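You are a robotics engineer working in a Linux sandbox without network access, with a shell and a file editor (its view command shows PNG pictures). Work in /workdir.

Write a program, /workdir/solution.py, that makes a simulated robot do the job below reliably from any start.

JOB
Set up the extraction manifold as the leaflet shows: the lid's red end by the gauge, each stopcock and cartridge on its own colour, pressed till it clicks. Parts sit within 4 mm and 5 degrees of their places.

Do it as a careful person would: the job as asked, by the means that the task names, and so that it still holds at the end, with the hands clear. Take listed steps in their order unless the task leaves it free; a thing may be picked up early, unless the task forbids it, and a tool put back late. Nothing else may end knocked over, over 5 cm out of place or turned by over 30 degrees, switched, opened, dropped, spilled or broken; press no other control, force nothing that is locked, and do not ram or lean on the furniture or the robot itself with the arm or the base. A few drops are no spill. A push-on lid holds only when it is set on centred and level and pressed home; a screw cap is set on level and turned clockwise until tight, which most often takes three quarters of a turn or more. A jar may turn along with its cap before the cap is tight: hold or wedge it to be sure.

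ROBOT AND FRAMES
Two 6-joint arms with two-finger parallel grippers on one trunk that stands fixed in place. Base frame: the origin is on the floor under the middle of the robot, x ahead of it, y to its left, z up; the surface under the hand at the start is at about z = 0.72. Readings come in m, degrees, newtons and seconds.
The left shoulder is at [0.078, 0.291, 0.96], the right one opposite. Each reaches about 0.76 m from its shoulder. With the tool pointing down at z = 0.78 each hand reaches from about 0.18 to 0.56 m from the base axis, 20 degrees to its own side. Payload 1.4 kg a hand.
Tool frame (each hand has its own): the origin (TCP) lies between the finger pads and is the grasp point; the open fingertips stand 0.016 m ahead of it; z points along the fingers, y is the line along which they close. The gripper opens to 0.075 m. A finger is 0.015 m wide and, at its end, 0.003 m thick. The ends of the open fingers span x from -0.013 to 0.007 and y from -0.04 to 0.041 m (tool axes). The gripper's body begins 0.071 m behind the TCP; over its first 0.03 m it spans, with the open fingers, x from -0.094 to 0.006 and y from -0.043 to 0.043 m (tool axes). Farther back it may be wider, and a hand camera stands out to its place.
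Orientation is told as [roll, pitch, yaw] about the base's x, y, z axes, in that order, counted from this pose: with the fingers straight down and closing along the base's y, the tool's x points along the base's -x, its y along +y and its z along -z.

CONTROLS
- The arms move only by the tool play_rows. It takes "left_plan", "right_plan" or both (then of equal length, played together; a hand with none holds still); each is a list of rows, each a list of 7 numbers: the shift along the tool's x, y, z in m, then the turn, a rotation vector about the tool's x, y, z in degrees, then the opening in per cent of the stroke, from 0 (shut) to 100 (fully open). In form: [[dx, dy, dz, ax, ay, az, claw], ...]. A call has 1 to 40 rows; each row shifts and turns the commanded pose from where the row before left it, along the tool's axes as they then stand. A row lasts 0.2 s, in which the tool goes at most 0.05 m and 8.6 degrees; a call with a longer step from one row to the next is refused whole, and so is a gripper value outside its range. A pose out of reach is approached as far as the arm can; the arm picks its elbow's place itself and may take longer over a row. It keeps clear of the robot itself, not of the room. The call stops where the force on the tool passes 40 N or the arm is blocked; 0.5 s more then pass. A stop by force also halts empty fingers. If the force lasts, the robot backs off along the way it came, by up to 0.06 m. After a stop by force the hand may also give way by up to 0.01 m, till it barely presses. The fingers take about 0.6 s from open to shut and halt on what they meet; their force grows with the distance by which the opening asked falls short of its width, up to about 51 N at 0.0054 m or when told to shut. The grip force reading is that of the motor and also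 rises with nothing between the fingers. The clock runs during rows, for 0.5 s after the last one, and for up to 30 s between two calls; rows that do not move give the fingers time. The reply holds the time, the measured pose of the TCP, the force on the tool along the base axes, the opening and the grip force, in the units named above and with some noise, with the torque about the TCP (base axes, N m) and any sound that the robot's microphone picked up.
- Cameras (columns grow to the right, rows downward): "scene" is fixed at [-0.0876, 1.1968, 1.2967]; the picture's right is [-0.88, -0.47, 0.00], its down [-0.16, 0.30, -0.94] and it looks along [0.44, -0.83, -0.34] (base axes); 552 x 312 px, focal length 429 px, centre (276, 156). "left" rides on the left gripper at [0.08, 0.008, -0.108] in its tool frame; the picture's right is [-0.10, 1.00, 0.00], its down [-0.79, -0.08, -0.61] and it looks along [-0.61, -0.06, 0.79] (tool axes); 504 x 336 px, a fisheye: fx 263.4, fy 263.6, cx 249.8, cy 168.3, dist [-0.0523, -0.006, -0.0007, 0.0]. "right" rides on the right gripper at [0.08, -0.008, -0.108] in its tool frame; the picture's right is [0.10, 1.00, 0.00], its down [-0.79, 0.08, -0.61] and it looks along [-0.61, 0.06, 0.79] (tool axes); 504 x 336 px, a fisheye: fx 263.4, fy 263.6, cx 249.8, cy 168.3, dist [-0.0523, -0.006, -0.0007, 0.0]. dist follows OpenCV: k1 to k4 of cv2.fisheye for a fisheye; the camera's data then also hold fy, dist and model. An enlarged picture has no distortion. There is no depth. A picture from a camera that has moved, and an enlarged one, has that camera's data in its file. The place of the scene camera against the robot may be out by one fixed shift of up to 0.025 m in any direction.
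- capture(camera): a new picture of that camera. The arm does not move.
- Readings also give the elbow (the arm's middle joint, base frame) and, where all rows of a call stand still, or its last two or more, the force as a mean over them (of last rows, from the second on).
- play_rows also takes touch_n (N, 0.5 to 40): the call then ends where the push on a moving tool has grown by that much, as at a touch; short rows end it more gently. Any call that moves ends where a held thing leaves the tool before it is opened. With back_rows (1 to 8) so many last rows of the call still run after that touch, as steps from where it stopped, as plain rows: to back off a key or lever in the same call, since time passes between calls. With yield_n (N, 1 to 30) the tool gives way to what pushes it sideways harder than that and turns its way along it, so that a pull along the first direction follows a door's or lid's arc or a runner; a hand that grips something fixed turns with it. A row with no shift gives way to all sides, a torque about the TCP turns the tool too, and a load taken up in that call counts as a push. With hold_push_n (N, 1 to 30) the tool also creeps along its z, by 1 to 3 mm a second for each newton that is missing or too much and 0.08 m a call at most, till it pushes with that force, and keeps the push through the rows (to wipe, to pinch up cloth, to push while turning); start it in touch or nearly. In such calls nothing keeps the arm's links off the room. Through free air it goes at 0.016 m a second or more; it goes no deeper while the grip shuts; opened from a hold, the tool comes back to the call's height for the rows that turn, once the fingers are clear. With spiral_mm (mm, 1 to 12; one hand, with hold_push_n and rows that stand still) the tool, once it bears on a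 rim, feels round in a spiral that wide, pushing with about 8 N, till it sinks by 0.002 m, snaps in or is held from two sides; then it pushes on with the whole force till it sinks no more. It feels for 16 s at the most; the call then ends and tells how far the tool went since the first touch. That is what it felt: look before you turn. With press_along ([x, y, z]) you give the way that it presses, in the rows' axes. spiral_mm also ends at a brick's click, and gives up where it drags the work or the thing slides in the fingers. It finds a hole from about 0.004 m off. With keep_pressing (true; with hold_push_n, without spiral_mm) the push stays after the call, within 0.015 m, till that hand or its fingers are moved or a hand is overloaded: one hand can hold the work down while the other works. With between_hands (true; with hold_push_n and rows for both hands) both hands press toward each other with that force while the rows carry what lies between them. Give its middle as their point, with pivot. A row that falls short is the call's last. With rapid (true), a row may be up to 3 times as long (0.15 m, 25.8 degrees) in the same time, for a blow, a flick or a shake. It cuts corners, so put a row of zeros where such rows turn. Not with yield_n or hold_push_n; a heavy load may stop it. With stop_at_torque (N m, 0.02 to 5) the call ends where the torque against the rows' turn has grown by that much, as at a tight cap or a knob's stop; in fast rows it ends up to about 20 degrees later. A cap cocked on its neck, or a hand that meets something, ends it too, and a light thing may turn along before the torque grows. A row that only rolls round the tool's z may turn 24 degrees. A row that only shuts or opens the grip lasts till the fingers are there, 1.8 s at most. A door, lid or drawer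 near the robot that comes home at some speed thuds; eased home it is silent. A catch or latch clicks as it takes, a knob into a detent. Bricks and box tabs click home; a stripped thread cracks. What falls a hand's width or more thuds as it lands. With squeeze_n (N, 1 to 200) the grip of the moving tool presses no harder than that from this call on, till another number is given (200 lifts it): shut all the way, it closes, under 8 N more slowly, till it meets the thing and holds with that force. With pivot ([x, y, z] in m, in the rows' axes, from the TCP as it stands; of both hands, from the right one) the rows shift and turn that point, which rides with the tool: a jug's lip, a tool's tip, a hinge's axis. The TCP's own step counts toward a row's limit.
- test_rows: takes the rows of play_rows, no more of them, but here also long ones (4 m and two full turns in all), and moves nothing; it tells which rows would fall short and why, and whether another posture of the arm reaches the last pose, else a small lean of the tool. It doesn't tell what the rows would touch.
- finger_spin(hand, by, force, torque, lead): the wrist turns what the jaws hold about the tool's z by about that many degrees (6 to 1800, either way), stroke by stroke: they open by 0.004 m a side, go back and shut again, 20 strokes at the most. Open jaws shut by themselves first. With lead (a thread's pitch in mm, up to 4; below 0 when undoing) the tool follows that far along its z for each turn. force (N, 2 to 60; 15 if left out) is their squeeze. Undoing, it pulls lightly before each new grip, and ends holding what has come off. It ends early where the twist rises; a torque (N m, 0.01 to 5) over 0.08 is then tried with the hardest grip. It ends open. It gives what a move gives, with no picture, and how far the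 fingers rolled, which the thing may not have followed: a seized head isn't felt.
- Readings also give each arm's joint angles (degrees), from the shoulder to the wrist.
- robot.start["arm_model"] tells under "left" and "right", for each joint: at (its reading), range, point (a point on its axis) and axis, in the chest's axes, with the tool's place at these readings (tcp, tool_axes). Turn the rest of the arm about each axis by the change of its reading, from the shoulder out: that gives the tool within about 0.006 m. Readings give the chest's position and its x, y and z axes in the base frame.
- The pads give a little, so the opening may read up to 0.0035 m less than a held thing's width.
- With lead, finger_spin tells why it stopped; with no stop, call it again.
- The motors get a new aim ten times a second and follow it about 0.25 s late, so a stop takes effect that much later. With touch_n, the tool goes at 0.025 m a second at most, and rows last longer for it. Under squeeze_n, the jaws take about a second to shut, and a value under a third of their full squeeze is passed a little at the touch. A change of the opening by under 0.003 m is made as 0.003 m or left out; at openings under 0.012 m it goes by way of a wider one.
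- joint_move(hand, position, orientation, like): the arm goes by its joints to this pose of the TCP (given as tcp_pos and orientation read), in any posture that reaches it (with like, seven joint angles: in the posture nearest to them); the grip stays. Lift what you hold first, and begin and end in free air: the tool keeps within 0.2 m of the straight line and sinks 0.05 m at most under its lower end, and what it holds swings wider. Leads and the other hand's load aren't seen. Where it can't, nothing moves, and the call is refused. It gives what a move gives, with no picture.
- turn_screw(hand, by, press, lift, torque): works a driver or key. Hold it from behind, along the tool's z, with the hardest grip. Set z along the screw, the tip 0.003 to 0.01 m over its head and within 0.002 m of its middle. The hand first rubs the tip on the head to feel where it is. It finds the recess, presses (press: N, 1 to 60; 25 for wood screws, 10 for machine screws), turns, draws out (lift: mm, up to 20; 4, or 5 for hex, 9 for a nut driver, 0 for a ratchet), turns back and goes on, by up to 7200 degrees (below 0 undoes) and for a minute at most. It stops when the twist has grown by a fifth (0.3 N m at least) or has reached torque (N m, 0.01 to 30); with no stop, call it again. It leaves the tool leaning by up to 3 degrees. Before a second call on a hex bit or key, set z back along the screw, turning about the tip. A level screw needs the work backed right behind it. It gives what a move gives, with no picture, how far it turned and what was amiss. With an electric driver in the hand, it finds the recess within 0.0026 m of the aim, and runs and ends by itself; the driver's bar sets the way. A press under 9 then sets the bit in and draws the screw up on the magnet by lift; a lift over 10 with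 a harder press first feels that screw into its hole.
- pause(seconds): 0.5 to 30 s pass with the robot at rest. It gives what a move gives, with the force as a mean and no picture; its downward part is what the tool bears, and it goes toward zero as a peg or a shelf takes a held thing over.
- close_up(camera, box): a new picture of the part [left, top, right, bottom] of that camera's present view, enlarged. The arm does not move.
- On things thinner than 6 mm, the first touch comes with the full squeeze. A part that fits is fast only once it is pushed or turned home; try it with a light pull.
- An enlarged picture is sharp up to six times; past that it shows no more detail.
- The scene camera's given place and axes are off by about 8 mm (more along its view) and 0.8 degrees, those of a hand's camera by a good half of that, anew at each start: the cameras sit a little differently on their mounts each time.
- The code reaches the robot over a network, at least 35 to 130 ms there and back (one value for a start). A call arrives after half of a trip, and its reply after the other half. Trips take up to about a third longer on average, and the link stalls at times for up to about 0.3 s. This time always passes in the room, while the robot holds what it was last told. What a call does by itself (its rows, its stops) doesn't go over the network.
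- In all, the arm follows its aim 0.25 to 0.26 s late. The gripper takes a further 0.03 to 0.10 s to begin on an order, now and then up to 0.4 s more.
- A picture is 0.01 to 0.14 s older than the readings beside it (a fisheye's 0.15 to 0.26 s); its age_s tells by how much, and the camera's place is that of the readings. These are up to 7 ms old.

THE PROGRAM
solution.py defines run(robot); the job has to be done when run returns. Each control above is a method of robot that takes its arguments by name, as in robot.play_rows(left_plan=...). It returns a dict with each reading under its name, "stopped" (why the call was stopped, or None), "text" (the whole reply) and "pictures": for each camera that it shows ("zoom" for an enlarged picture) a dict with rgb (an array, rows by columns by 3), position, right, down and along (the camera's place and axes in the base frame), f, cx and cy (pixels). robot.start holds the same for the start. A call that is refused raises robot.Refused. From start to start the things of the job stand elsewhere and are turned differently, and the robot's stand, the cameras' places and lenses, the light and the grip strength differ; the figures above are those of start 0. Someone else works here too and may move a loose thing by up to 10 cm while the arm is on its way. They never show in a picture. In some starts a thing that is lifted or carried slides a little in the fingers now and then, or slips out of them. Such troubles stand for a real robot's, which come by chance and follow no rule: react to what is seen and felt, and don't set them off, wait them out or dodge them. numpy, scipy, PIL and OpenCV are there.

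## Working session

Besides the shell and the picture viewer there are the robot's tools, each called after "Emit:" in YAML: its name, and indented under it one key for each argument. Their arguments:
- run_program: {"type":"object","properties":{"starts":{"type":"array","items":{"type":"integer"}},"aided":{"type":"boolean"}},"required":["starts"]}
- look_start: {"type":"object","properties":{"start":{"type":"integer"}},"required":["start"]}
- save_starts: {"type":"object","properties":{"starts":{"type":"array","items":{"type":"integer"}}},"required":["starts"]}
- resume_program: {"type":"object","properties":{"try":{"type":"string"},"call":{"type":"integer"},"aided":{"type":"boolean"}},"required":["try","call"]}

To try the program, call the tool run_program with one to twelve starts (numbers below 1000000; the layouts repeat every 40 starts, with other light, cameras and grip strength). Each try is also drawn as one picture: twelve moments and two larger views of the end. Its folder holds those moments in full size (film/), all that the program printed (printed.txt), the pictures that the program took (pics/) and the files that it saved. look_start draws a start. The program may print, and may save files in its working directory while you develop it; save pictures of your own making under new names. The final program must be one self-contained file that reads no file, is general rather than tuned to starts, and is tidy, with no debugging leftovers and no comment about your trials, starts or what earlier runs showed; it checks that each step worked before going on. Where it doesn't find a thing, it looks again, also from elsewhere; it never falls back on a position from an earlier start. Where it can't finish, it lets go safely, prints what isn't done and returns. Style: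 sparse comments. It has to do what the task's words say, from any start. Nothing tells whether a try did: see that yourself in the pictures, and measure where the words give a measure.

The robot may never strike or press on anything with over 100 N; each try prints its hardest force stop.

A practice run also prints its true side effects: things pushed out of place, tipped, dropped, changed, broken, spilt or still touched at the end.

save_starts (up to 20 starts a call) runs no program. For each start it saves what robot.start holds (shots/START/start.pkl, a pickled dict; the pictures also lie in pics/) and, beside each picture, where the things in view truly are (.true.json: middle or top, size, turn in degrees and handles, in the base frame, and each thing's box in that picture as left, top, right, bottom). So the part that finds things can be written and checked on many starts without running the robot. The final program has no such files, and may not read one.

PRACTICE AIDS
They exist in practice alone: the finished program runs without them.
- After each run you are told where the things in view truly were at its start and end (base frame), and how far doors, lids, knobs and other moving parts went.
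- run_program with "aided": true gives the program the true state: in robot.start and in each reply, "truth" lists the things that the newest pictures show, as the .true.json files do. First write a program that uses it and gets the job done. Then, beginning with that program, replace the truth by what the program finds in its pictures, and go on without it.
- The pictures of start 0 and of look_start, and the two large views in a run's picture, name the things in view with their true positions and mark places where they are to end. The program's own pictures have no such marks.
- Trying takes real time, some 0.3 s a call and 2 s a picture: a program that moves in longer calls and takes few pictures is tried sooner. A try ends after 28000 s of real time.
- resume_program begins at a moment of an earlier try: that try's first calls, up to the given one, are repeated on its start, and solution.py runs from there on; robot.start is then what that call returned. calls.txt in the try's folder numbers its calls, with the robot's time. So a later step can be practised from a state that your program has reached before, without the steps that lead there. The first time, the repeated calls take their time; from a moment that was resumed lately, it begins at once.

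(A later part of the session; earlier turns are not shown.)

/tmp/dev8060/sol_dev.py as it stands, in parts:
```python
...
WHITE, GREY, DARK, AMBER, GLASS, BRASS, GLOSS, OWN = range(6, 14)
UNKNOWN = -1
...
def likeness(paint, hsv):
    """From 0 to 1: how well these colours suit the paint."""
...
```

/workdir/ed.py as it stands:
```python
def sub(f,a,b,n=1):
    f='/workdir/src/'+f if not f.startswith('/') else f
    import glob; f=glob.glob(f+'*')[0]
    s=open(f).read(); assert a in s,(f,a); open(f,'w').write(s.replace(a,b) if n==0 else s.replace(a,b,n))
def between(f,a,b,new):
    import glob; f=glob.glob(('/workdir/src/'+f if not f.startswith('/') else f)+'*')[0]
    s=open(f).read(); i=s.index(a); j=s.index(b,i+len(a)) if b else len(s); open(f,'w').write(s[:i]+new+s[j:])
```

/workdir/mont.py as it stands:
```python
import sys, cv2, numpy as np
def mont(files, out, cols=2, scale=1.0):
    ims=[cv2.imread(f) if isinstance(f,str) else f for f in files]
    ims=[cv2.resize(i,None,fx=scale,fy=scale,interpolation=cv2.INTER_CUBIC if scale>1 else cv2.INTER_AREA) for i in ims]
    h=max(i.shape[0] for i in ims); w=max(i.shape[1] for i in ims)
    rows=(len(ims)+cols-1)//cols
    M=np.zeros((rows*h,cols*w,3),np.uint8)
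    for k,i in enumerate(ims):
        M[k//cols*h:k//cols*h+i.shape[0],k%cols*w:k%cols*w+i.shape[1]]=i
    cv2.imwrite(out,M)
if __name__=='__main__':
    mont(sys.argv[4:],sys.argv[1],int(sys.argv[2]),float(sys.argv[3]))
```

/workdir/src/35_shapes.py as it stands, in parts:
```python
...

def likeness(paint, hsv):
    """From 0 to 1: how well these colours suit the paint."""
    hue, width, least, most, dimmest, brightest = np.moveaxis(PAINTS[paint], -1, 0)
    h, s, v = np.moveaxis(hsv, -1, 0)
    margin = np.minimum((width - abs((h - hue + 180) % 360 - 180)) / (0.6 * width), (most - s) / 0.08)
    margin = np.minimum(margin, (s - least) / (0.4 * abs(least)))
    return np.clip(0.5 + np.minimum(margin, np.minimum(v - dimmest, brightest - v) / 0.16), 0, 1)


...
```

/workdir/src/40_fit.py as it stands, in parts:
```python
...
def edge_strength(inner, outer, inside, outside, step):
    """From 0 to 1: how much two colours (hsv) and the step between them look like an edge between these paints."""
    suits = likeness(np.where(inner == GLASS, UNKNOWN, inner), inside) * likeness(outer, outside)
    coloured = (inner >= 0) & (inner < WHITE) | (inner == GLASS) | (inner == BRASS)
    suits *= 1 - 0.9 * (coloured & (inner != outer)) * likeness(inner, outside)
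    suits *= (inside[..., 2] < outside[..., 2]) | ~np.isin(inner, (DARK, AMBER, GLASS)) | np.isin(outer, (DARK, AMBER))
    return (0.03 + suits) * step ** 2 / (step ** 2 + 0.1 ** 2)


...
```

```bash
cd /workdir && cat > /tmp/e1.py <<'E'
from ed import *
sub('35','''def likeness(paint, hsv):''','''def likeness(paint, hsv, grace=0.0):''')
sub('35','''    return np.clip(0.5 + np.minimum(margin,''','''    return np.clip(0.5 + grace + np.minimum(margin,''')
sub('40','''    suits = likeness(np.where(inner == GLASS, UNKNOWN, inner), inside) * likeness(outer, outside)
    coloured = (inner >= 0) & (inner < WHITE) | (inner == GLASS) | (inner == BRASS)
    suits *= 1 - 0.9 * (coloured & (inner != outer)) * likeness(inner, outside)''','''    coloured = (inner >= 0) & (inner < WHITE)
    suits = likeness(np.where(inner == GLASS, UNKNOWN, inner), inside, 0.7 * coloured) * likeness(outer, outside)
    suits *= 1 - 0.9 * ((coloured | (inner == GLASS) | (inner == BRASS)) & (inner != outer)) * likeness(inner, outside)''')
E
PYTHONPATH=/workdir python3 /tmp/e1.py; python3 t76.py
```

```text
blue stopcock    60 med [0.7  0.71 0.7 ] p10 [0.51 0.51 0.51] wrong [0.07 0.07 0.07] [4197. 6159. 7927.]
carrier          168 med [0.79 0.79 0.79] p10 [0.72 0.72 0.71] wrong [0.16 0.16 0.16] [1448. 2977. 4027.]
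cartridge        158 med [0.79 0.78 0.77] p10 [0.47 0.47 0.46] wrong [0.09 0.09 0.08] [3766. 4899. 8622.]
cartridge rack   5 med [0.71 0.7  0.69] p10 [0.67 0.66 0.63] wrong [0.08 0.08 0.08] [4015. 5538. 6227.]
green stopcock   57 med [0.57 0.57 0.58] p10 [0.43 0.45 0.46] wrong [0.06 0.07 0.06] [4108. 5847. 7529.]
lid              244 med [0.68 0.66 0.64] p10 [0.58 0.57 0.54] wrong [0.08 0.08 0.08] [1619. 3915. 5519.]
orange stopcock  65 med [0.71 0.71 0.7 ] p10 [0.52 0.52 0.52] wrong [0.07 0.07 0.07] [4156. 6029. 7379.]
purple stopcock  40 med [0.66 0.63 0.64] p10 [0.51 0.53 0.53] wrong [0.06 0.07 0.06] [4157. 5775. 7401.]
red stopcock     52 med [0.68 0.67 0.67] p10 [0.46 0.46 0.44] wrong [0.07 0.07 0.07] [4134. 6027. 7503.]
stopcock rack    8 med [0.71 0.71 0.7 ] p10 [0.66 0.65 0.63] wrong [0.16 0.16 0.16] [3842. 4389. 7446.]
tank             45 med [0.54 0.54 0.54] p10 [0.47 0.47 0.47] wrong [0.12 0.12 0.12] [1048. 1198. 1266.]
vial             192 med [0.71 0.71 0.71] p10 [0.56 0.55 0.55] wrong [0.12 0.12 0.12] [3487. 4007. 5315.]
yellow stopcock  52 med [0.65 0.66 0.65] p10 [0.43 0.42 0.41] wrong [0.07 0.07 0.07] [4153. 6176. 7460.]
```

```bash
cd /workdir && for x in "0 orange" "6 yellow" "11 yellow" "3 orange" "3 yellow" "10 orange"; do set -- $x; echo $x; grep "fit.*\(spot\|hold\|sight\) $2 stopcock" runs/018_start$1/log.txt | tail -6 | sed 's/  */ /g; s/\[ /[/g; s/ \]/]/g' | cut -d' ' -f2,3,6- ; done
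```

```text
0 orange
fit57 sight q0.76 0.84/73 0.75/130 [-0.29 0.72 -0.13] [0.23 -0.04 -0.25]
fit58 sight q0.68 0.75/91 0.66/150 [-0.31 0.56 2.11] [-0.14 -0.33 4.19]
fit59 spot q0.71 [-0.29 -0.43 2.14] [0.56 -0.1 -5.12]
fit60 spot q0.69 0.73/171 0.68/169 [-0.09 -0.65 1.25] [0.04 -0.38 5.54]
fit61 hold q0.35 [0.04 0.7 -0.96] [0.16 0.91 2.61]
fit62 sight q0.55 0.44/99 0.68/103 [0.58 -0.46 -1.01] [0.9 -0.68 -7.62]
6 yellow
fit95 sight q0.57 0.71/118 0.49/166 [-1.14 -0.37 3.] [-1.6 0.08 -5.38]
fit96 spot q0.67 [-2.02 1.49 -4.84] [0.27 1.92 20.45]
fit97 spot q0.50 0.32/154 0.71/155 [2.81 -2.49 1.32] [-0.99 -0.19 -91.65]
fit98 hold q0.57 [-1.28 0.35 -0.03] [-0.42 0.58 7.62]
fit99 sight q0.60 0.65/112 0.57/101 [0.44 0.07 -0.2] [-0.22 0.06 5.81]
fit100 sight q0.56 0.56/117 0.60/102 [-0.34 0.04 0.19] [0.24 -0.08 -4.82]
11 yellow
fit101 spot q0.70 [0.48 -2.95 -1.86] [0.06 0.4 -10.81]
fit102 spot q0.73 0.71/169 0.77/172 [1.12 0.57 0.72] [0.75 -0.43 -10.49]
fit103 hold q0.72 [0.35 0.7 0.61] [0.45 1.06 2.79]
fit104 sight q0.62 0.70/56 0.61/93 [0.01 0.13 -0.05] [-0.3 0.16 -3.36]
fit105 sight q0.64 0.67/61 0.65/89 [-0.01 -0.01 -0.02] [0.3 0.25 -3.05]
fit106 sight q0.66 0.75/54 0.63/90 [-0.2 -0.24 0.19] [0.03 0.08 -3.54]
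3 orange
fit76 sight q0.52 0.25/87 0.72/131 [-1.82 1.37 2.15] [-0.03 0.54 -98.73]
fit77 spot q0.65 [-4.85 0.36 4.47] [1.03 0.19 -28.57]
fit78 spot q0.73 0.81/131 0.69/125 [1.74 -1.19 -1.17] [-0.66 -0.58 -22.83]
fit79 hold q0.39 [0.24 0.09 0.73] [0.12 0.4 2.95]
fit80 sight q0.55 0.60/72 0.54/95 [-0.11 0.28 0.71] [-0.63 -0.08 -2.09]
fit81 sight q0.54 0.58/72 0.54/95 [-0.1 -0.21 0.09] [0.22 -0.02 -5.15]
3 yellow
fit91 sight q0.73 0.81/123 0.70/241 [-0.62 -0.12 0.91] [-0.17 -0.03 1.12]
fit92 spot q0.74 [-3.01 -0.64 2.96] [0.49 -0.42 -56.16]
fit93 spot q0.63 [-0.97 -1.31 4.03] [0.4 0.53 -9.97]
fit94 spot q0.68 0.68/170 0.69/175 [0.25 -0.21 0.2] [-0.53 -0.38 -2.49]
fit95 hold q0.49 [-0.09 -0.01 -0.19] [-1.52 0.96 -2.4]
fit96 sight q0.57 0.65/84 0.52/102 [-0.08 0.11 -0.11] [0.03 0.4 3.16]
10 orange
fit66 sight q0.67 0.70/115 0.67/123 [-1.25 -0.63 1.12] [-0.42 0.55 0.05]
fit67 spot q0.63 [1.04 1.6 -2.24] [0.95 -1.06 0.1]
fit68 spot q0.49 0.42/141 0.56/149 [-0.16 -1.49 -2.68] [0.45 0.36 -129.22]
fit69 hold q0.46 [-2.71 -0.64 1.73] [-0.48 1.15 2.96]
fit70 sight q0.47 0.36/83 0.61/83 [0.06 0.09 -0.02] [-0.4 0.19 8.34]
fit71 sight q0.60 0.65/50 0.61/84 [0.32 0.25 -0.2] [-0.03 0.05 2.95]
```

```bash
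cd /workdir/runs && python3 /workdir/mont.py /workdir/v/a.png 5 0.6 018_start0/f060_spot1.jpg 018_start0/f061_hold0.jpg 018_start0/f062_sight0.jpg 018_start0/f062_sight1.jpg 018_start10/f068_spot1.jpg 018_start6/f096_spot0.jpg 018_start6/f097_spot1.jpg 018_start6/f100_sight0.jpg 018_start6/f100_sight1.jpg 018_start10/f071_sight0.jpg 018_start11/f102_spot1.jpg 018_start11/f106_sight0.jpg 018_start11/f106_sight1.jpg 018_start3/f076_sight1.jpg 018_start3/f078_spot1.jpg
```

```text
(no output)
```

```bash
cd /workdir; wc -l src/*.py; ls exp; ls runs | tail -15
```

```text
   211 src/10_base.py
   288 src/20_arm.py
   220 src/30_view.py
   147 src/35_shapes.py
    48 src/36_models.py
   238 src/40_fit.py
   171 src/50_find.py
   166 src/60_space.py
   164 src/62_grips.py
   124 src/64_routes.py
   132 src/70_bench.py
   244 src/72_eyes.py
   260 src/75_hands.py
   162 src/80_job.py
   137 src/90_dev.py
  2712 total
a.py
b.py
c.py
d.py
e.py
w.py
015_start0
016_start0
017_start0
018_start0
018_start1
018_start10
018_start11
018_start2
018_start3
018_start4
018_start5
018_start6
018_start7
018_start8
018_start9
```

View /workdir/v/a.png

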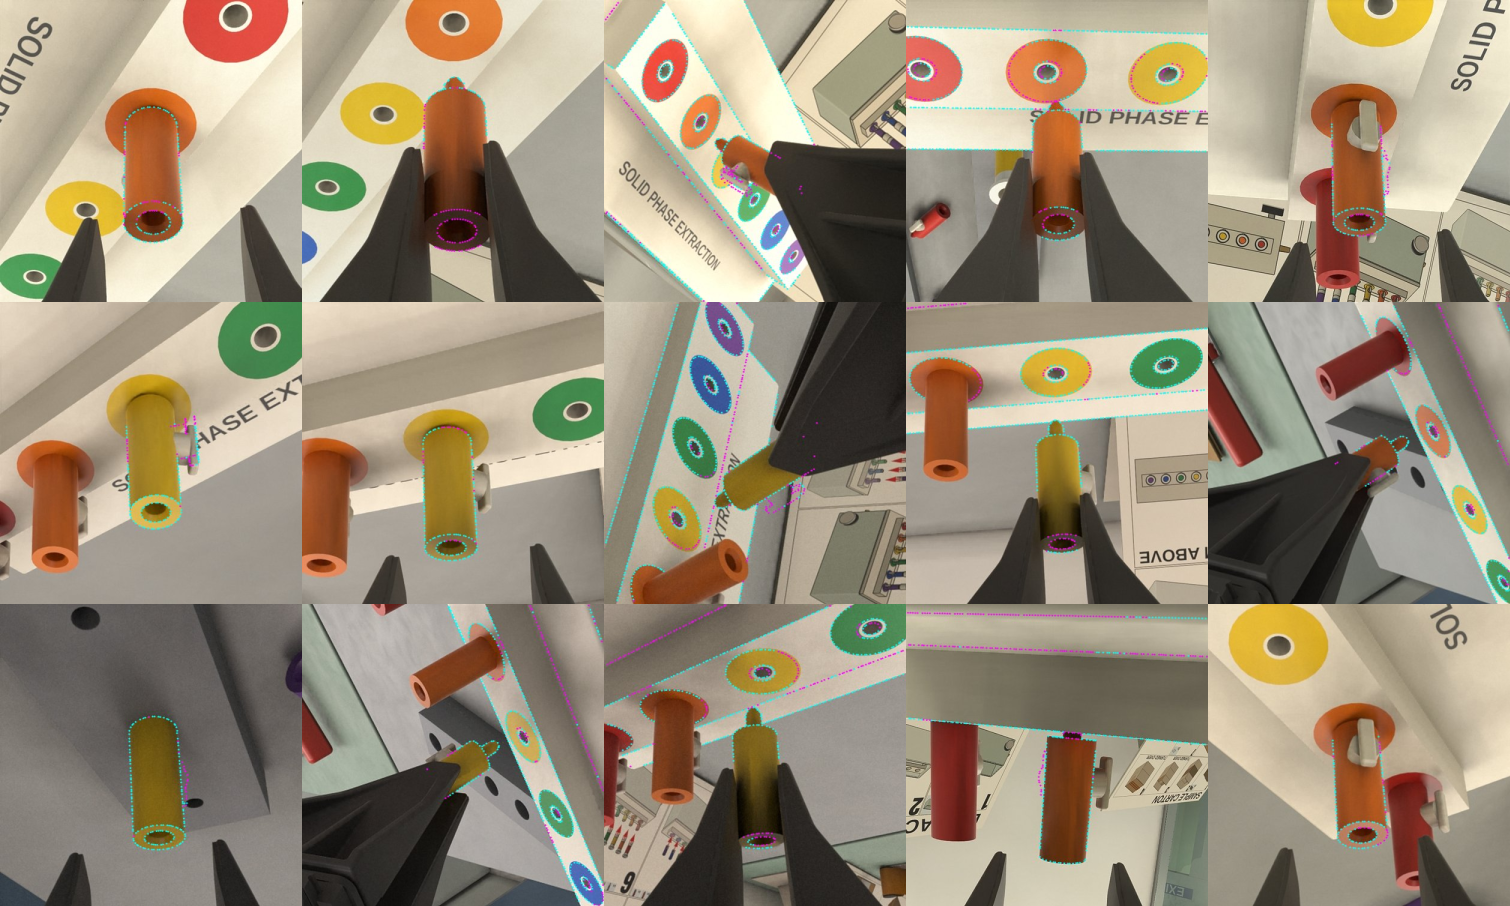

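```bash
cd /workdir; cat src/10_base.py src/20_arm.py
```

```text
"""Sets up the extraction manifold: carrier, vials, lid, stopcocks, cartridges."""
import math
import os
from contextlib import suppress
from copy import copy
from dataclasses import dataclass, field, replace
from functools import cache, cached_property
from itertools import combinations, product

os.environ.setdefault("OPENBLAS_NUM_THREADS", "1")

import cv2
import numpy as np
from numpy.linalg import inv

cv2.setNumThreads(1)

DEG = math.pi / 180
EX, EY, EZ = np.eye(3)
TABLE = 0.72
SIDES = {"left": 1, "right": -1}


class Failed(Exception):
    """A step did not work out."""


class Stuck(Failed):
    """There is no point in trying the step again just now."""


# ---------------------------------------------------------------- geometry

def norm(v):
    return np.sqrt((np.asarray(v) ** 2).sum(-1))


def unit(v):
    return np.asarray(v) / (norm(v)[..., None] + 1e-12)


def cross(a, b):
    a, b = np.asarray(a), np.asarray(b)
    return np.stack([a[..., 1] * b[..., 2] - a[..., 2] * b[..., 1],
                     a[..., 2] * b[..., 0] - a[..., 0] * b[..., 2],
                     a[..., 0] * b[..., 1] - a[..., 1] * b[..., 0]], -1)


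def skew(v):
    return cross(np.eye(3), np.asarray(v)[..., None, :])


def wrap(angle):
    return (angle + math.pi) % (2 * math.pi) - math.pi


def turn(axis, angle):
    """Rotation about axis 0, 1 or 2; the angle may be an array."""
    i, j = (axis + 1) % 3, (axis + 2) % 3
    R = np.zeros(np.shape(angle) + (3, 3))
    R[..., axis, axis] = 1
    R[..., i, i] = R[..., j, j] = np.cos(angle)
    R[..., j, i] = np.sin(angle)
    R[..., i, j] = -R[..., j, i]
    return R


def rot(vector):
    K, angle = skew(vector), norm(vector)[..., None, None] / math.pi
    return np.eye(3) + np.sinc(angle) * K + np.sinc(angle / 2) ** 2 / 2 * K @ K


def rotvec(R):
    v = np.array([R[2, 1] - R[1, 2], R[0, 2] - R[2, 0], R[1, 0] - R[0, 1]]) / 2
    sine, cosine = norm(v), (np.trace(R) - 1) / 2
    if sine < 1e-4 and cosine < 0:
        return cv2.Rodrigues(np.ascontiguousarray(R))[0].ravel()
    return v * (math.atan2(sine, cosine) / (sine + 1e-15))


def pose(R=None, p=(0, 0, 0)):
    R, p = np.eye(3) if R is None else R, np.asarray(p, float)
    T = np.zeros(np.broadcast_shapes(R.shape[:-2], p.shape[:-1]) + (4, 4))
    T[..., :3, :3], T[..., :3, 3], T[..., 3, 3] = R, p, 1
    return T


def flat(x, y, z, yaw):
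    return pose(turn(2, yaw), (x, y, z))


def apply(T, points):
    return np.asarray(points) @ T[:3, :3].T + T[:3, 3]


def shifted(T, shift):
    return pose(T[..., :3, :3], T[..., :3, 3] + shift)


def turned(T, vector, about):
    R = rot(vector)
    return pose(R @ T[:3, :3], about + R @ (T[:3, 3] - about))


def motion(twist, about):
    """The rigid motion with this shift of a point and this turn round it."""
    R = rot(twist[..., 3:])
    return pose(R, about + twist[..., :3] - R @ about)


def twist_of(change, about):
    return np.r_[apply(change, about) - about, rotvec(change[:3, :3])]


def yaw_of(T):
    return math.atan2(T[1, 0], T[0, 0])


def spin_between(a, b):
    """How far pose b is turned from pose a about its own z."""
    return yaw_of(a[:3, :3].T @ b[:3, :3])


def heading(angle):
    return np.array([math.cos(angle), math.sin(angle), 0.0])


def frame_along(z, x_hint):
    z = unit(z)
    x = unit(x_hint - z * (z @ x_hint))
    return np.stack([x, cross(z, x), z], 1)


# -------------------------------------------------------------- kinematics

DOWN = np.diag([-1.0, 1.0, -1.0])
WRIST_TO_TCP = np.array([0.044, 0.0, 0.16626])
UPPER_ARM, FOREARM, WRIST_LINK = 0.26412, (-0.0601, 0.24503), 0.07422
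LOW = np.array([-148, -88, 2, -88, 2, -118]) * DEG
HIGH = np.array([173, 118, 175, 88, 178, 118]) * DEG
STIFFNESS = np.array([80, 80, 80, 10, 10, 10.0])
# A finger's outline in the tool's x and z, with its thickness there.
FINGER = [(0.0055, 0.016, 0.002), (-0.009, 0.016, 0.002), (0.006, -0.012, 0.0065), (-0.032, -0.012, 0.0065),
          (0.006, -0.052, 0.022), (-0.064, -0.052, 0.022)]
LINK_MASS = np.array([1.4, 1.0, 0.45, 0.4, 0.7])


def shoulder(side):
    return np.array([0.06, 0.3 * SIDES[side], 0.96])


def chain(side, q):
    """Joint origins, joint axes and tool pose; q may be a stack of postures."""
    s, q = SIDES[side], np.asarray(q)
    R1 = turn(2, -s * q[..., 0])
    R2, R3, R4 = (R1 @ turn(1, q[..., 1:k].sum(-1)) for k in (2, 3, 4))
    R6 = R4 @ turn(0, -s * (q[..., 4] - math.pi / 2)) @ turn(2, -s * q[..., 5])
    p1 = shoulder(side) + 0 * R1[..., 0]
    p2 = p1 + 0.0199 * R1[..., 0]
    p3 = p2 + UPPER_ARM * R2[..., 2]
    p4 = p3 + FOREARM[0] * R3[..., 0] + FOREARM[1] * R3[..., 2]
    p5 = p4 + WRIST_LINK * R4[..., 2]
    origins = np.stack([p1, p2, p3, p4, p5, p5], -2)
    axes = np.stack([-s * R1[..., 2], R1[..., 1], R1[..., 1], R1[..., 1],
                     -s * R4[..., 0], -s * R6[..., 2]], -2)
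    return origins, axes, pose(R6, p5 + R6 @ WRIST_TO_TCP)


def fk(side, q):
    return chain(side, q)[2]


def ik(side, T):
    """Joint angles for tool poses, and their slack (rad) to limits and singular postures."""
    s, R = SIDES[side], T[..., :3, :3]
    w = T[..., :3, 3] - R @ WRIST_TO_TCP - shoulder(side)
    azimuth = np.arctan2(w[..., 1], w[..., 0])
    L = turn(2, -azimuth) @ R
    lean = -np.arcsin(np.clip(L[..., 1, 2], -1, 1))
    pitch = np.arctan2(L[..., 0, 2], L[..., 2, 2]) % (2 * math.pi)
    M = turn(0, -lean) @ turn(1, -pitch) @ L
    r = np.hypot(w[..., 0], w[..., 1]) - 0.0199 - WRIST_LINK * np.sin(pitch)
    z = w[..., 2] - WRIST_LINK * np.cos(pitch)
    fore = math.hypot(*FOREARM)
    c = (r * r + z * z - UPPER_ARM ** 2 - fore ** 2) / (2 * UPPER_ARM * fore)
    bend = np.arccos(np.clip(c, -1, 1))
    q2 = np.arctan2(r, z) - np.arctan2(fore * np.sin(bend), UPPER_ARM + fore * np.cos(bend))
    q3 = bend + math.atan2(-FOREARM[0], FOREARM[1])
    q = np.stack([-s * azimuth, q2, q3, pitch - q2 - q3, math.pi / 2 - s * lean,
                  -s * np.arctan2(M[..., 1, 0], M[..., 0, 0])], -1)
    slack = np.minimum(np.minimum(q - LOW, HIGH - q).min(-1), 72 * DEG - abs(lean))
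    return q, np.minimum(slack, (bend - 12 * DEG) / 2 - np.maximum(c - 1, 0))


def jacobian(side, q, point=(0, 0, 0)):
    """Rows: velocity of a point given in the tool frame, then angular velocity."""
    origins, axes, T = chain(side, q)
    point = T[..., :3, 3] + T[..., :3, :3] @ point
    return np.swapaxes(np.concatenate([cross(axes, point[..., None, :] - origins), axes], -1), -1, -2)


def gravity_torque(side, q):
    origins, axes, T = chain(side, q)
    wrist, ahead = origins[..., 4, :], T[..., :3, 2]
    centres = np.stack([(origins[..., k, :] + origins[..., k + 1, :]) / 2 for k in (1, 2, 3)]
                       + [wrist + 0.02 * ahead, wrist + 0.075 * ahead + 0.005 * T[..., :3, 0]], -2)
    borne = LINK_MASS * (np.arange(1, 6) >= np.arange(6)[:, None])
    lever = borne @ centres - borne.sum(1)[:, None] * origins
    return (cross(lever, -9.81 * EZ) * axes).sum(-1)


# ------------------------------------------------------------------ the arms

SAG = np.array([0, 0.05, 0.07, 0.2, 0.3, 0]) * DEG
LASH = np.array([0.12, 0.05, 0.03, 0.07, 0.1, 0.16]) * DEG
LOADED_LASH = np.array([0, 0.04, 0.0, 0.13, 0.08, 0.07]) * DEG
DRAG = np.array([0.3, 0.3, 0.4, 0.55, 0.72, 0.52]) * DEG
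DRAG_PER_NM = np.array([0, 0.11, 0.11, 0.45, 0.3, 0]) * DEG
# How far a nudge of each joint tends to go wrong: going on, and turning back.
SCATTER = np.array([[0.06, 0.2, 0.2, 0.06, 0.06, 0.07], [0.2, 0.35, 0.35, 0.14, 0.14, 0.15]]) * DEG
NUDGES = [list(joints) for count in range(1, 6) for joints in combinations((0, 2, 3, 4, 5), count)]
STROKE = 0.075
LEAN = turned(np.eye(4), (0, -1.1 * DEG, 0), np.array([0.28, 0, TABLE]))


def read_pose(reply, side):
    roll, pitch, yaw = np.array(reply[side + "_orientation"]) * DEG
    return pose(turn(2, yaw) @ turn(1, pitch) @ turn(0, roll) @ DOWN, reply[side + "_tcp_pos"])


class Arm:
    """One soft arm. Callers deal in true poses; offsets, sag and friction are made up for here."""

    def __init__(self, robot, side):
        self.robot, self.side = robot, side
        self.offset, self.base, self.bias = np.zeros(6), LEAN, np.zeros(3)
        self.claw, self.way = 100.0, np.zeros(6)
        self.held, self.grasp, self.width, self.weight, self.clicked = None, np.eye(4), 0.0, 0.0, False
        # Lag of each joint behind its command: (drag + drag per N m * load) * way + bias.
        self.lag = np.stack([DRAG, DRAG_PER_NM, np.zeros(6)], 1)
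        self.lag_cov = np.array([np.diag([0.25 * DEG, 0.3 * k + 1e-6, 0.3 * DEG]) ** 2 for k in DRAG_PER_NM])
        self.read(robot.start)
        self.other, self.adrift = None, True
        self.aim, self.aim_pose = self.motor, read_pose(robot.start, side)
        picture = robot.start["pictures"][side]
        self.mount = inv(read_pose(robot.start, side)) @ picture_pose(picture)
        self.lens, self.cast = Lens(picture), np.ones(3, np.float32)

    # -- where it is

    def read(self, reply):
        self.reply, side = reply, self.side
        q = np.array(reply[side + "_joint angles"])[[0, 1, 3, 4, 5, 6]] * DEG
        J = jacobian(side, q)[:3]
        miss = np.array(reply[side + "_tcp_pos"]) - fk(side, q)[:3, 3]
        self.motor = q + J.T @ np.linalg.solve(J @ J.T + 0.05 * np.eye(3), miss)
        self.gap = reply[side + "_finger_gap"]
        self.clicked |= "snap" in reply["text"] or "click" in reply["text"]
        self.correct(0)

    def correct(self, shift):
        """Takes note that hereabouts the tool is off by this much."""
        self.base, self.bias = shifted(self.base, shift), self.bias + shift
        if self.held:
            self.held.pose = self.tool @ inv(self.grasp)

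    def anchor(self):
        """At the start and after a stop the command isn't known exactly, so it is set anew."""
        self.aim = self.motor + self.lead(self.motor, 0 * self.way)
        self.aim_pose = fk(self.side, self.aim)
        R = self.aim_pose[:3, :3] @ DOWN
        angles = np.arctan2((R[2, 1], -R[2, 0], R[1, 0]), (R[2, 2], norm(R[:2, 0]), R[0, 0])) / DEG
        with suppress(self.robot.Refused):
            self.read(self.robot.joint_move(hand=self.side, position=self.aim_pose[:3, 3].tolist(), orientation=angles.tolist(),
                                            like=list(self.reply[self.side + "_joint angles"])))
            self.adrift = bool(self.reply["stopped"])
        note("anchored", self.side, not self.adrift, (self.aim - self.motor) / DEG)

    def wind(self, q, way):
        """How far the links stand from the motors."""
        torque = gravity_torque(self.side, q)
        return self.offset + SAG * torque + LOADED_LASH * np.tanh(torque / 0.05) - LASH * way

    @property
    def q(self):
        return self.motor + self.wind(self.motor, self.way)

    @property
    def tool(self):
        return self.fk(self.q)

    def fk(self, q):
        return self.base @ fk(self.side, q)

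    def ik(self, T):
        return ik(self.side, inv(self.base) @ T)

    def jacobian(self, q, point):
        return np.kron(np.eye(2), self.base[:3, :3]) @ jacobian(self.side, q, point)

    # -- what it holds

    def hold(self, thing, place):
        self.held, thing.pose, self.grasp = thing, place, inv(place) @ self.tool

    @property
    def tip(self):
        """The held thing's lower end in the tool frame."""
        return inv(self.grasp)[:3, 3]

    @property
    def emptied(self):
        return self.claw == 0 and self.gap < max(self.width - 0.005, 0.0012)

    def tool_for(self, station, height):
        return shifted(station.pose, height * EZ) @ self.grasp

    def set_gap(self, gap):
        self.claw = float(np.clip(100 * gap / STROKE, 0, 100))

    def grip(self, gap, rows):
        self.set_gap(gap)
        self.send([self.aim] * rows)

    # -- friction

    def _lag_terms(self, q, way):
        load = abs(gravity_torque(self.side, q))
        return np.stack([way, way * load, np.ones_like(load)], -1)

    def lead(self, q, way):
        """How far the command must lie beyond the motors to move them this way."""
        borne = self.weight * self.jacobian(q, self.tip)[..., 2, :] / STIFFNESS if self.weight else 0
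        return (self._lag_terms(q, way) * self.lag).sum(-1) + borne

    def command(self, q, way):
        return q - self.wind(q, way) + self.lead(q, way)

    @property
    def stray(self):
        """How the present lag differs from the expected one."""
        return self.aim - self.motor - self.lead(self.motor, self.way)

    def learn(self, before):
        moved = (self.motor - before) * self.way > 0.3 * DEG
        terms, miss = self._lag_terms(self.motor, self.way), self.stray
        for j in np.flatnonzero(moved & (abs(miss) < 1.2 * DEG) & (not self.weight)):
            self.lag_cov[j][2, 2] += (0.03 * DEG) ** 2
            spread = self.lag_cov[j] @ terms[j]
            gain = spread / (terms[j] @ spread + (0.2 * DEG) ** 2)
            self.lag[j] += gain * miss[j]
            self.lag_cov[j] -= np.outer(gain, spread)

    def aims_for(self, path):
        """Commands that make the links follow these joint angles; joints that needn't move are eased."""
        path, ways = np.array(path), []
        here, way = self.q, self.way.copy()
        for k, q in enumerate(path):
            soon = path[min(k + 2, len(path) - 1)] - here
            way = np.where(abs(soon) > 0.1 * DEG, np.sign(soon), way)
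            here = np.where((q - here) * way > 0, q, here)
            ways.append(way)
        still = (abs(path - self.q) <= 0.1 * DEG).all(0)
        slack = self.motor + self.lead(self.motor, 0 * way)
        eased = slack + np.clip((self.aim - slack) / 2, -DRAG, DRAG)
        self.way = way
        return np.where(still, eased, self.command(path, np.array(ways)))

    # -- moving

    def rows(self, aims):
        """Rows of play_rows that lead through these commanded joint angles."""
        rows, ahead = [], [np.clip(aim, LOW + [0, 0, 14 * DEG, 0, 0, 0], HIGH) for aim in aims]
        while ahead:
            T = fk(self.side, ahead[0])
            step = inv(self.aim_pose) @ T
            shift, spin = step[:3, 3], rotvec(step[:3, :3]) / DEG
            if norm(shift) > 0.049 or norm(spin) > 8.5:
                ahead.insert(0, (self.aim + ahead[0]) / 2)
            else:
                rows.append([*shift.tolist(), *spin.tolist(), self.claw])
                self.aim, self.aim_pose = ahead.pop(0), T
        return rows

    def send(self, aims):
        note_aims(self, aims)
        if abs(np.diff([self.aim, *aims], axis=0)).max() > 30 * DEG:
            raise Failed("a pose is out of the arm's reach")
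        return play({self: self.rows(aims)})

    def follow(self, path, free=True):
        before = self.motor
        stopped = self.send(self.aims_for([*path, path[-1]]))
        if free and not stopped:
            self.learn(before)
        return stopped

    def joint_path(self, goal, start, pace):
        T = fk(self.side, np.linspace(start, goal, 9))
        steps = inv(T[:-1]) @ T[1:]
        need = max(norm(steps[:, :3, 3]).max() / 0.04, max(norm(rotvec(s[:3, :3])) for s in steps) / (7 * DEG))
        return list(np.linspace(start, goal, int(8 * need / pace) + 2)[1:])

    def glide(self, goal, step=0.01, free=True):
        """Moves the tool along a straight line."""
        start = self.tool
        twist = twist_of(goal @ inv(start), start[:3, 3])
        count = int(max(norm(twist[:3]) / step, norm(twist[3:]) / (4 * DEG))) + 1
        poses = motion(np.linspace(0, 1, count + 1)[1:, None] * twist, start[:3, 3]) @ start
        return self.follow(self.ik(poses)[0], free)

    def rise(self, height, step=0.008, free=False):
        return self.glide(shifted(self.tool, height * EZ), step, free)

    def swung(self, q, point, height):
        """The posture in which the shoulder alone has brought a point of the tool to this height."""
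        q = q.copy()
        for _ in range(3):
            q[1] += (height - apply(self.fk(q), point)[2]) / self.jacobian(q, point)[2, 1]
        return q

    def above(self, goal, point, height):
        return self.swung(self.ik(goal)[0], point, apply(goal, point)[2] + height)

    def dip(self, point, height):
        """Moves the shoulder alone, so that the tool keeps to a known arc however the joint sticks."""
        count = int(abs(apply(self.tool, point)[2] - height) / 0.005) + 1
        return self.follow(np.linspace(self.q, self.swung(self.q, point, height), count + 1)[1:], False)

    def settle(self, point, height):
        for _ in range(2):
            if abs(apply(self.tool, point)[2] - height) > 0.0012:
                self.nudge(self.swung(self.q, point, height) - self.q)

    def take_aim(self, goal, point, within, turn_within, tries=5):
        """Nudges as few joints as will do, till a dip would bring a point of the tool to its place in the goal.

        Returns how far the point has been moved."""
        start = apply(self.tool, point)
        scale = np.r_[within, within, 0.006, np.ones(3) * turn_within]
        for tried in range(tries + 1):
            q = self.swung(self.q, point, apply(goal, point)[2])
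            T, J = self.fk(q), self.jacobian(q, point)
            miss = twist_of(goal @ inv(T), apply(T, point)) / scale
            effect = (J - np.outer(J[:, 1] * (1, 1, 0, 1, 1, 1), J[2] / J[2, 1])) / scale[:, None]
            least, change = miss @ miss, np.zeros(6)
            if norm((miss * scale)[:3]) > 0.04 or norm((miss * scale)[3:]) > 25 * DEG:
                raise Failed("the hand is far from its aim")
            if tried == tries or norm(miss[:2]) < 1 and norm(miss[3:]) < 1.5:
                break
            for joints in NUDGES:
                step = np.zeros(6)
                step[joints] = np.linalg.lstsq(effect[:, joints], miss, rcond=None)[0]
                scatter = np.where(step * self.way > 0, *SCATTER) * (step != 0) * norm(effect.T)
                cost = norm(effect @ step - miss) ** 2 + scatter @ scatter * (0.3 if tried < 2 else 1)
                if cost < least and abs(step).max() < 12 * DEG:
                    least, change = cost, step
            if not change.any():
                break
            note_nudge(self, miss * scale, change)
            self.nudge(change)
        note("aimed", tried, 1000 * (miss * scale)[:2], (miss * scale)[3:] / DEG)
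        return norm(apply(self.tool, point) - start)

    def nudge(self, change):
        way = np.where(change == 0, self.way, np.sign(change))
        spare = np.where(way == self.way, np.clip(self.stray * way, -0.1 * DEG, 0.5 * DEG), 0) * way
        aim = np.where(change == 0, self.aim, self.command(self.q + change, way) + spare)
        self.way = way
        self.send([aim] * 2)

    def press(self, goal, push, at, rows=3):
        """Makes for a pose, with a push at a point of the tool that grows over the rows."""
        q = self.ik(goal)[0]
        self.way = np.where(abs(q - self.q) > 0.1 * DEG, np.sign(q - self.q), self.way)
        aim = self.command(q, self.way) + push @ self.jacobian(q, at)[:3] / STIFFNESS
        return self.send([*np.linspace(self.aim, aim, rows + 1)[1:], aim])


def play(plans):
    """Plays the rows of one or both arms; tells why they were stopped, if they were."""
    one, length = next(iter(plans)), max(len(rows) for rows in plans.values())
    for first in range(0, length, 40):
        count = min(40, length - first)
        reply = one.robot.play_rows(**{arm.side + "_plan": (rows[first:] + [[0] * 6 + [arm.claw]] * count)[:count]
                                       for arm, rows in plans.items()})
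        for arm in one, one.other:
            arm.read(reply)
            arm.adrift |= bool(reply["stopped"]) or f"{arm.side} hand out of reach" in reply["text"]
        note_reply(reply, plans)
        for arm in one, one.other:
            if arm.adrift and (reply["stopped"] or first + count == length):
                arm.anchor()
        for arm in plans:
            if arm.held and arm.emptied:
                raise Failed(f"the {arm.held.kind} left the fingers")
        if reply["stopped"]:
            return reply["stopped"]
    return None
```

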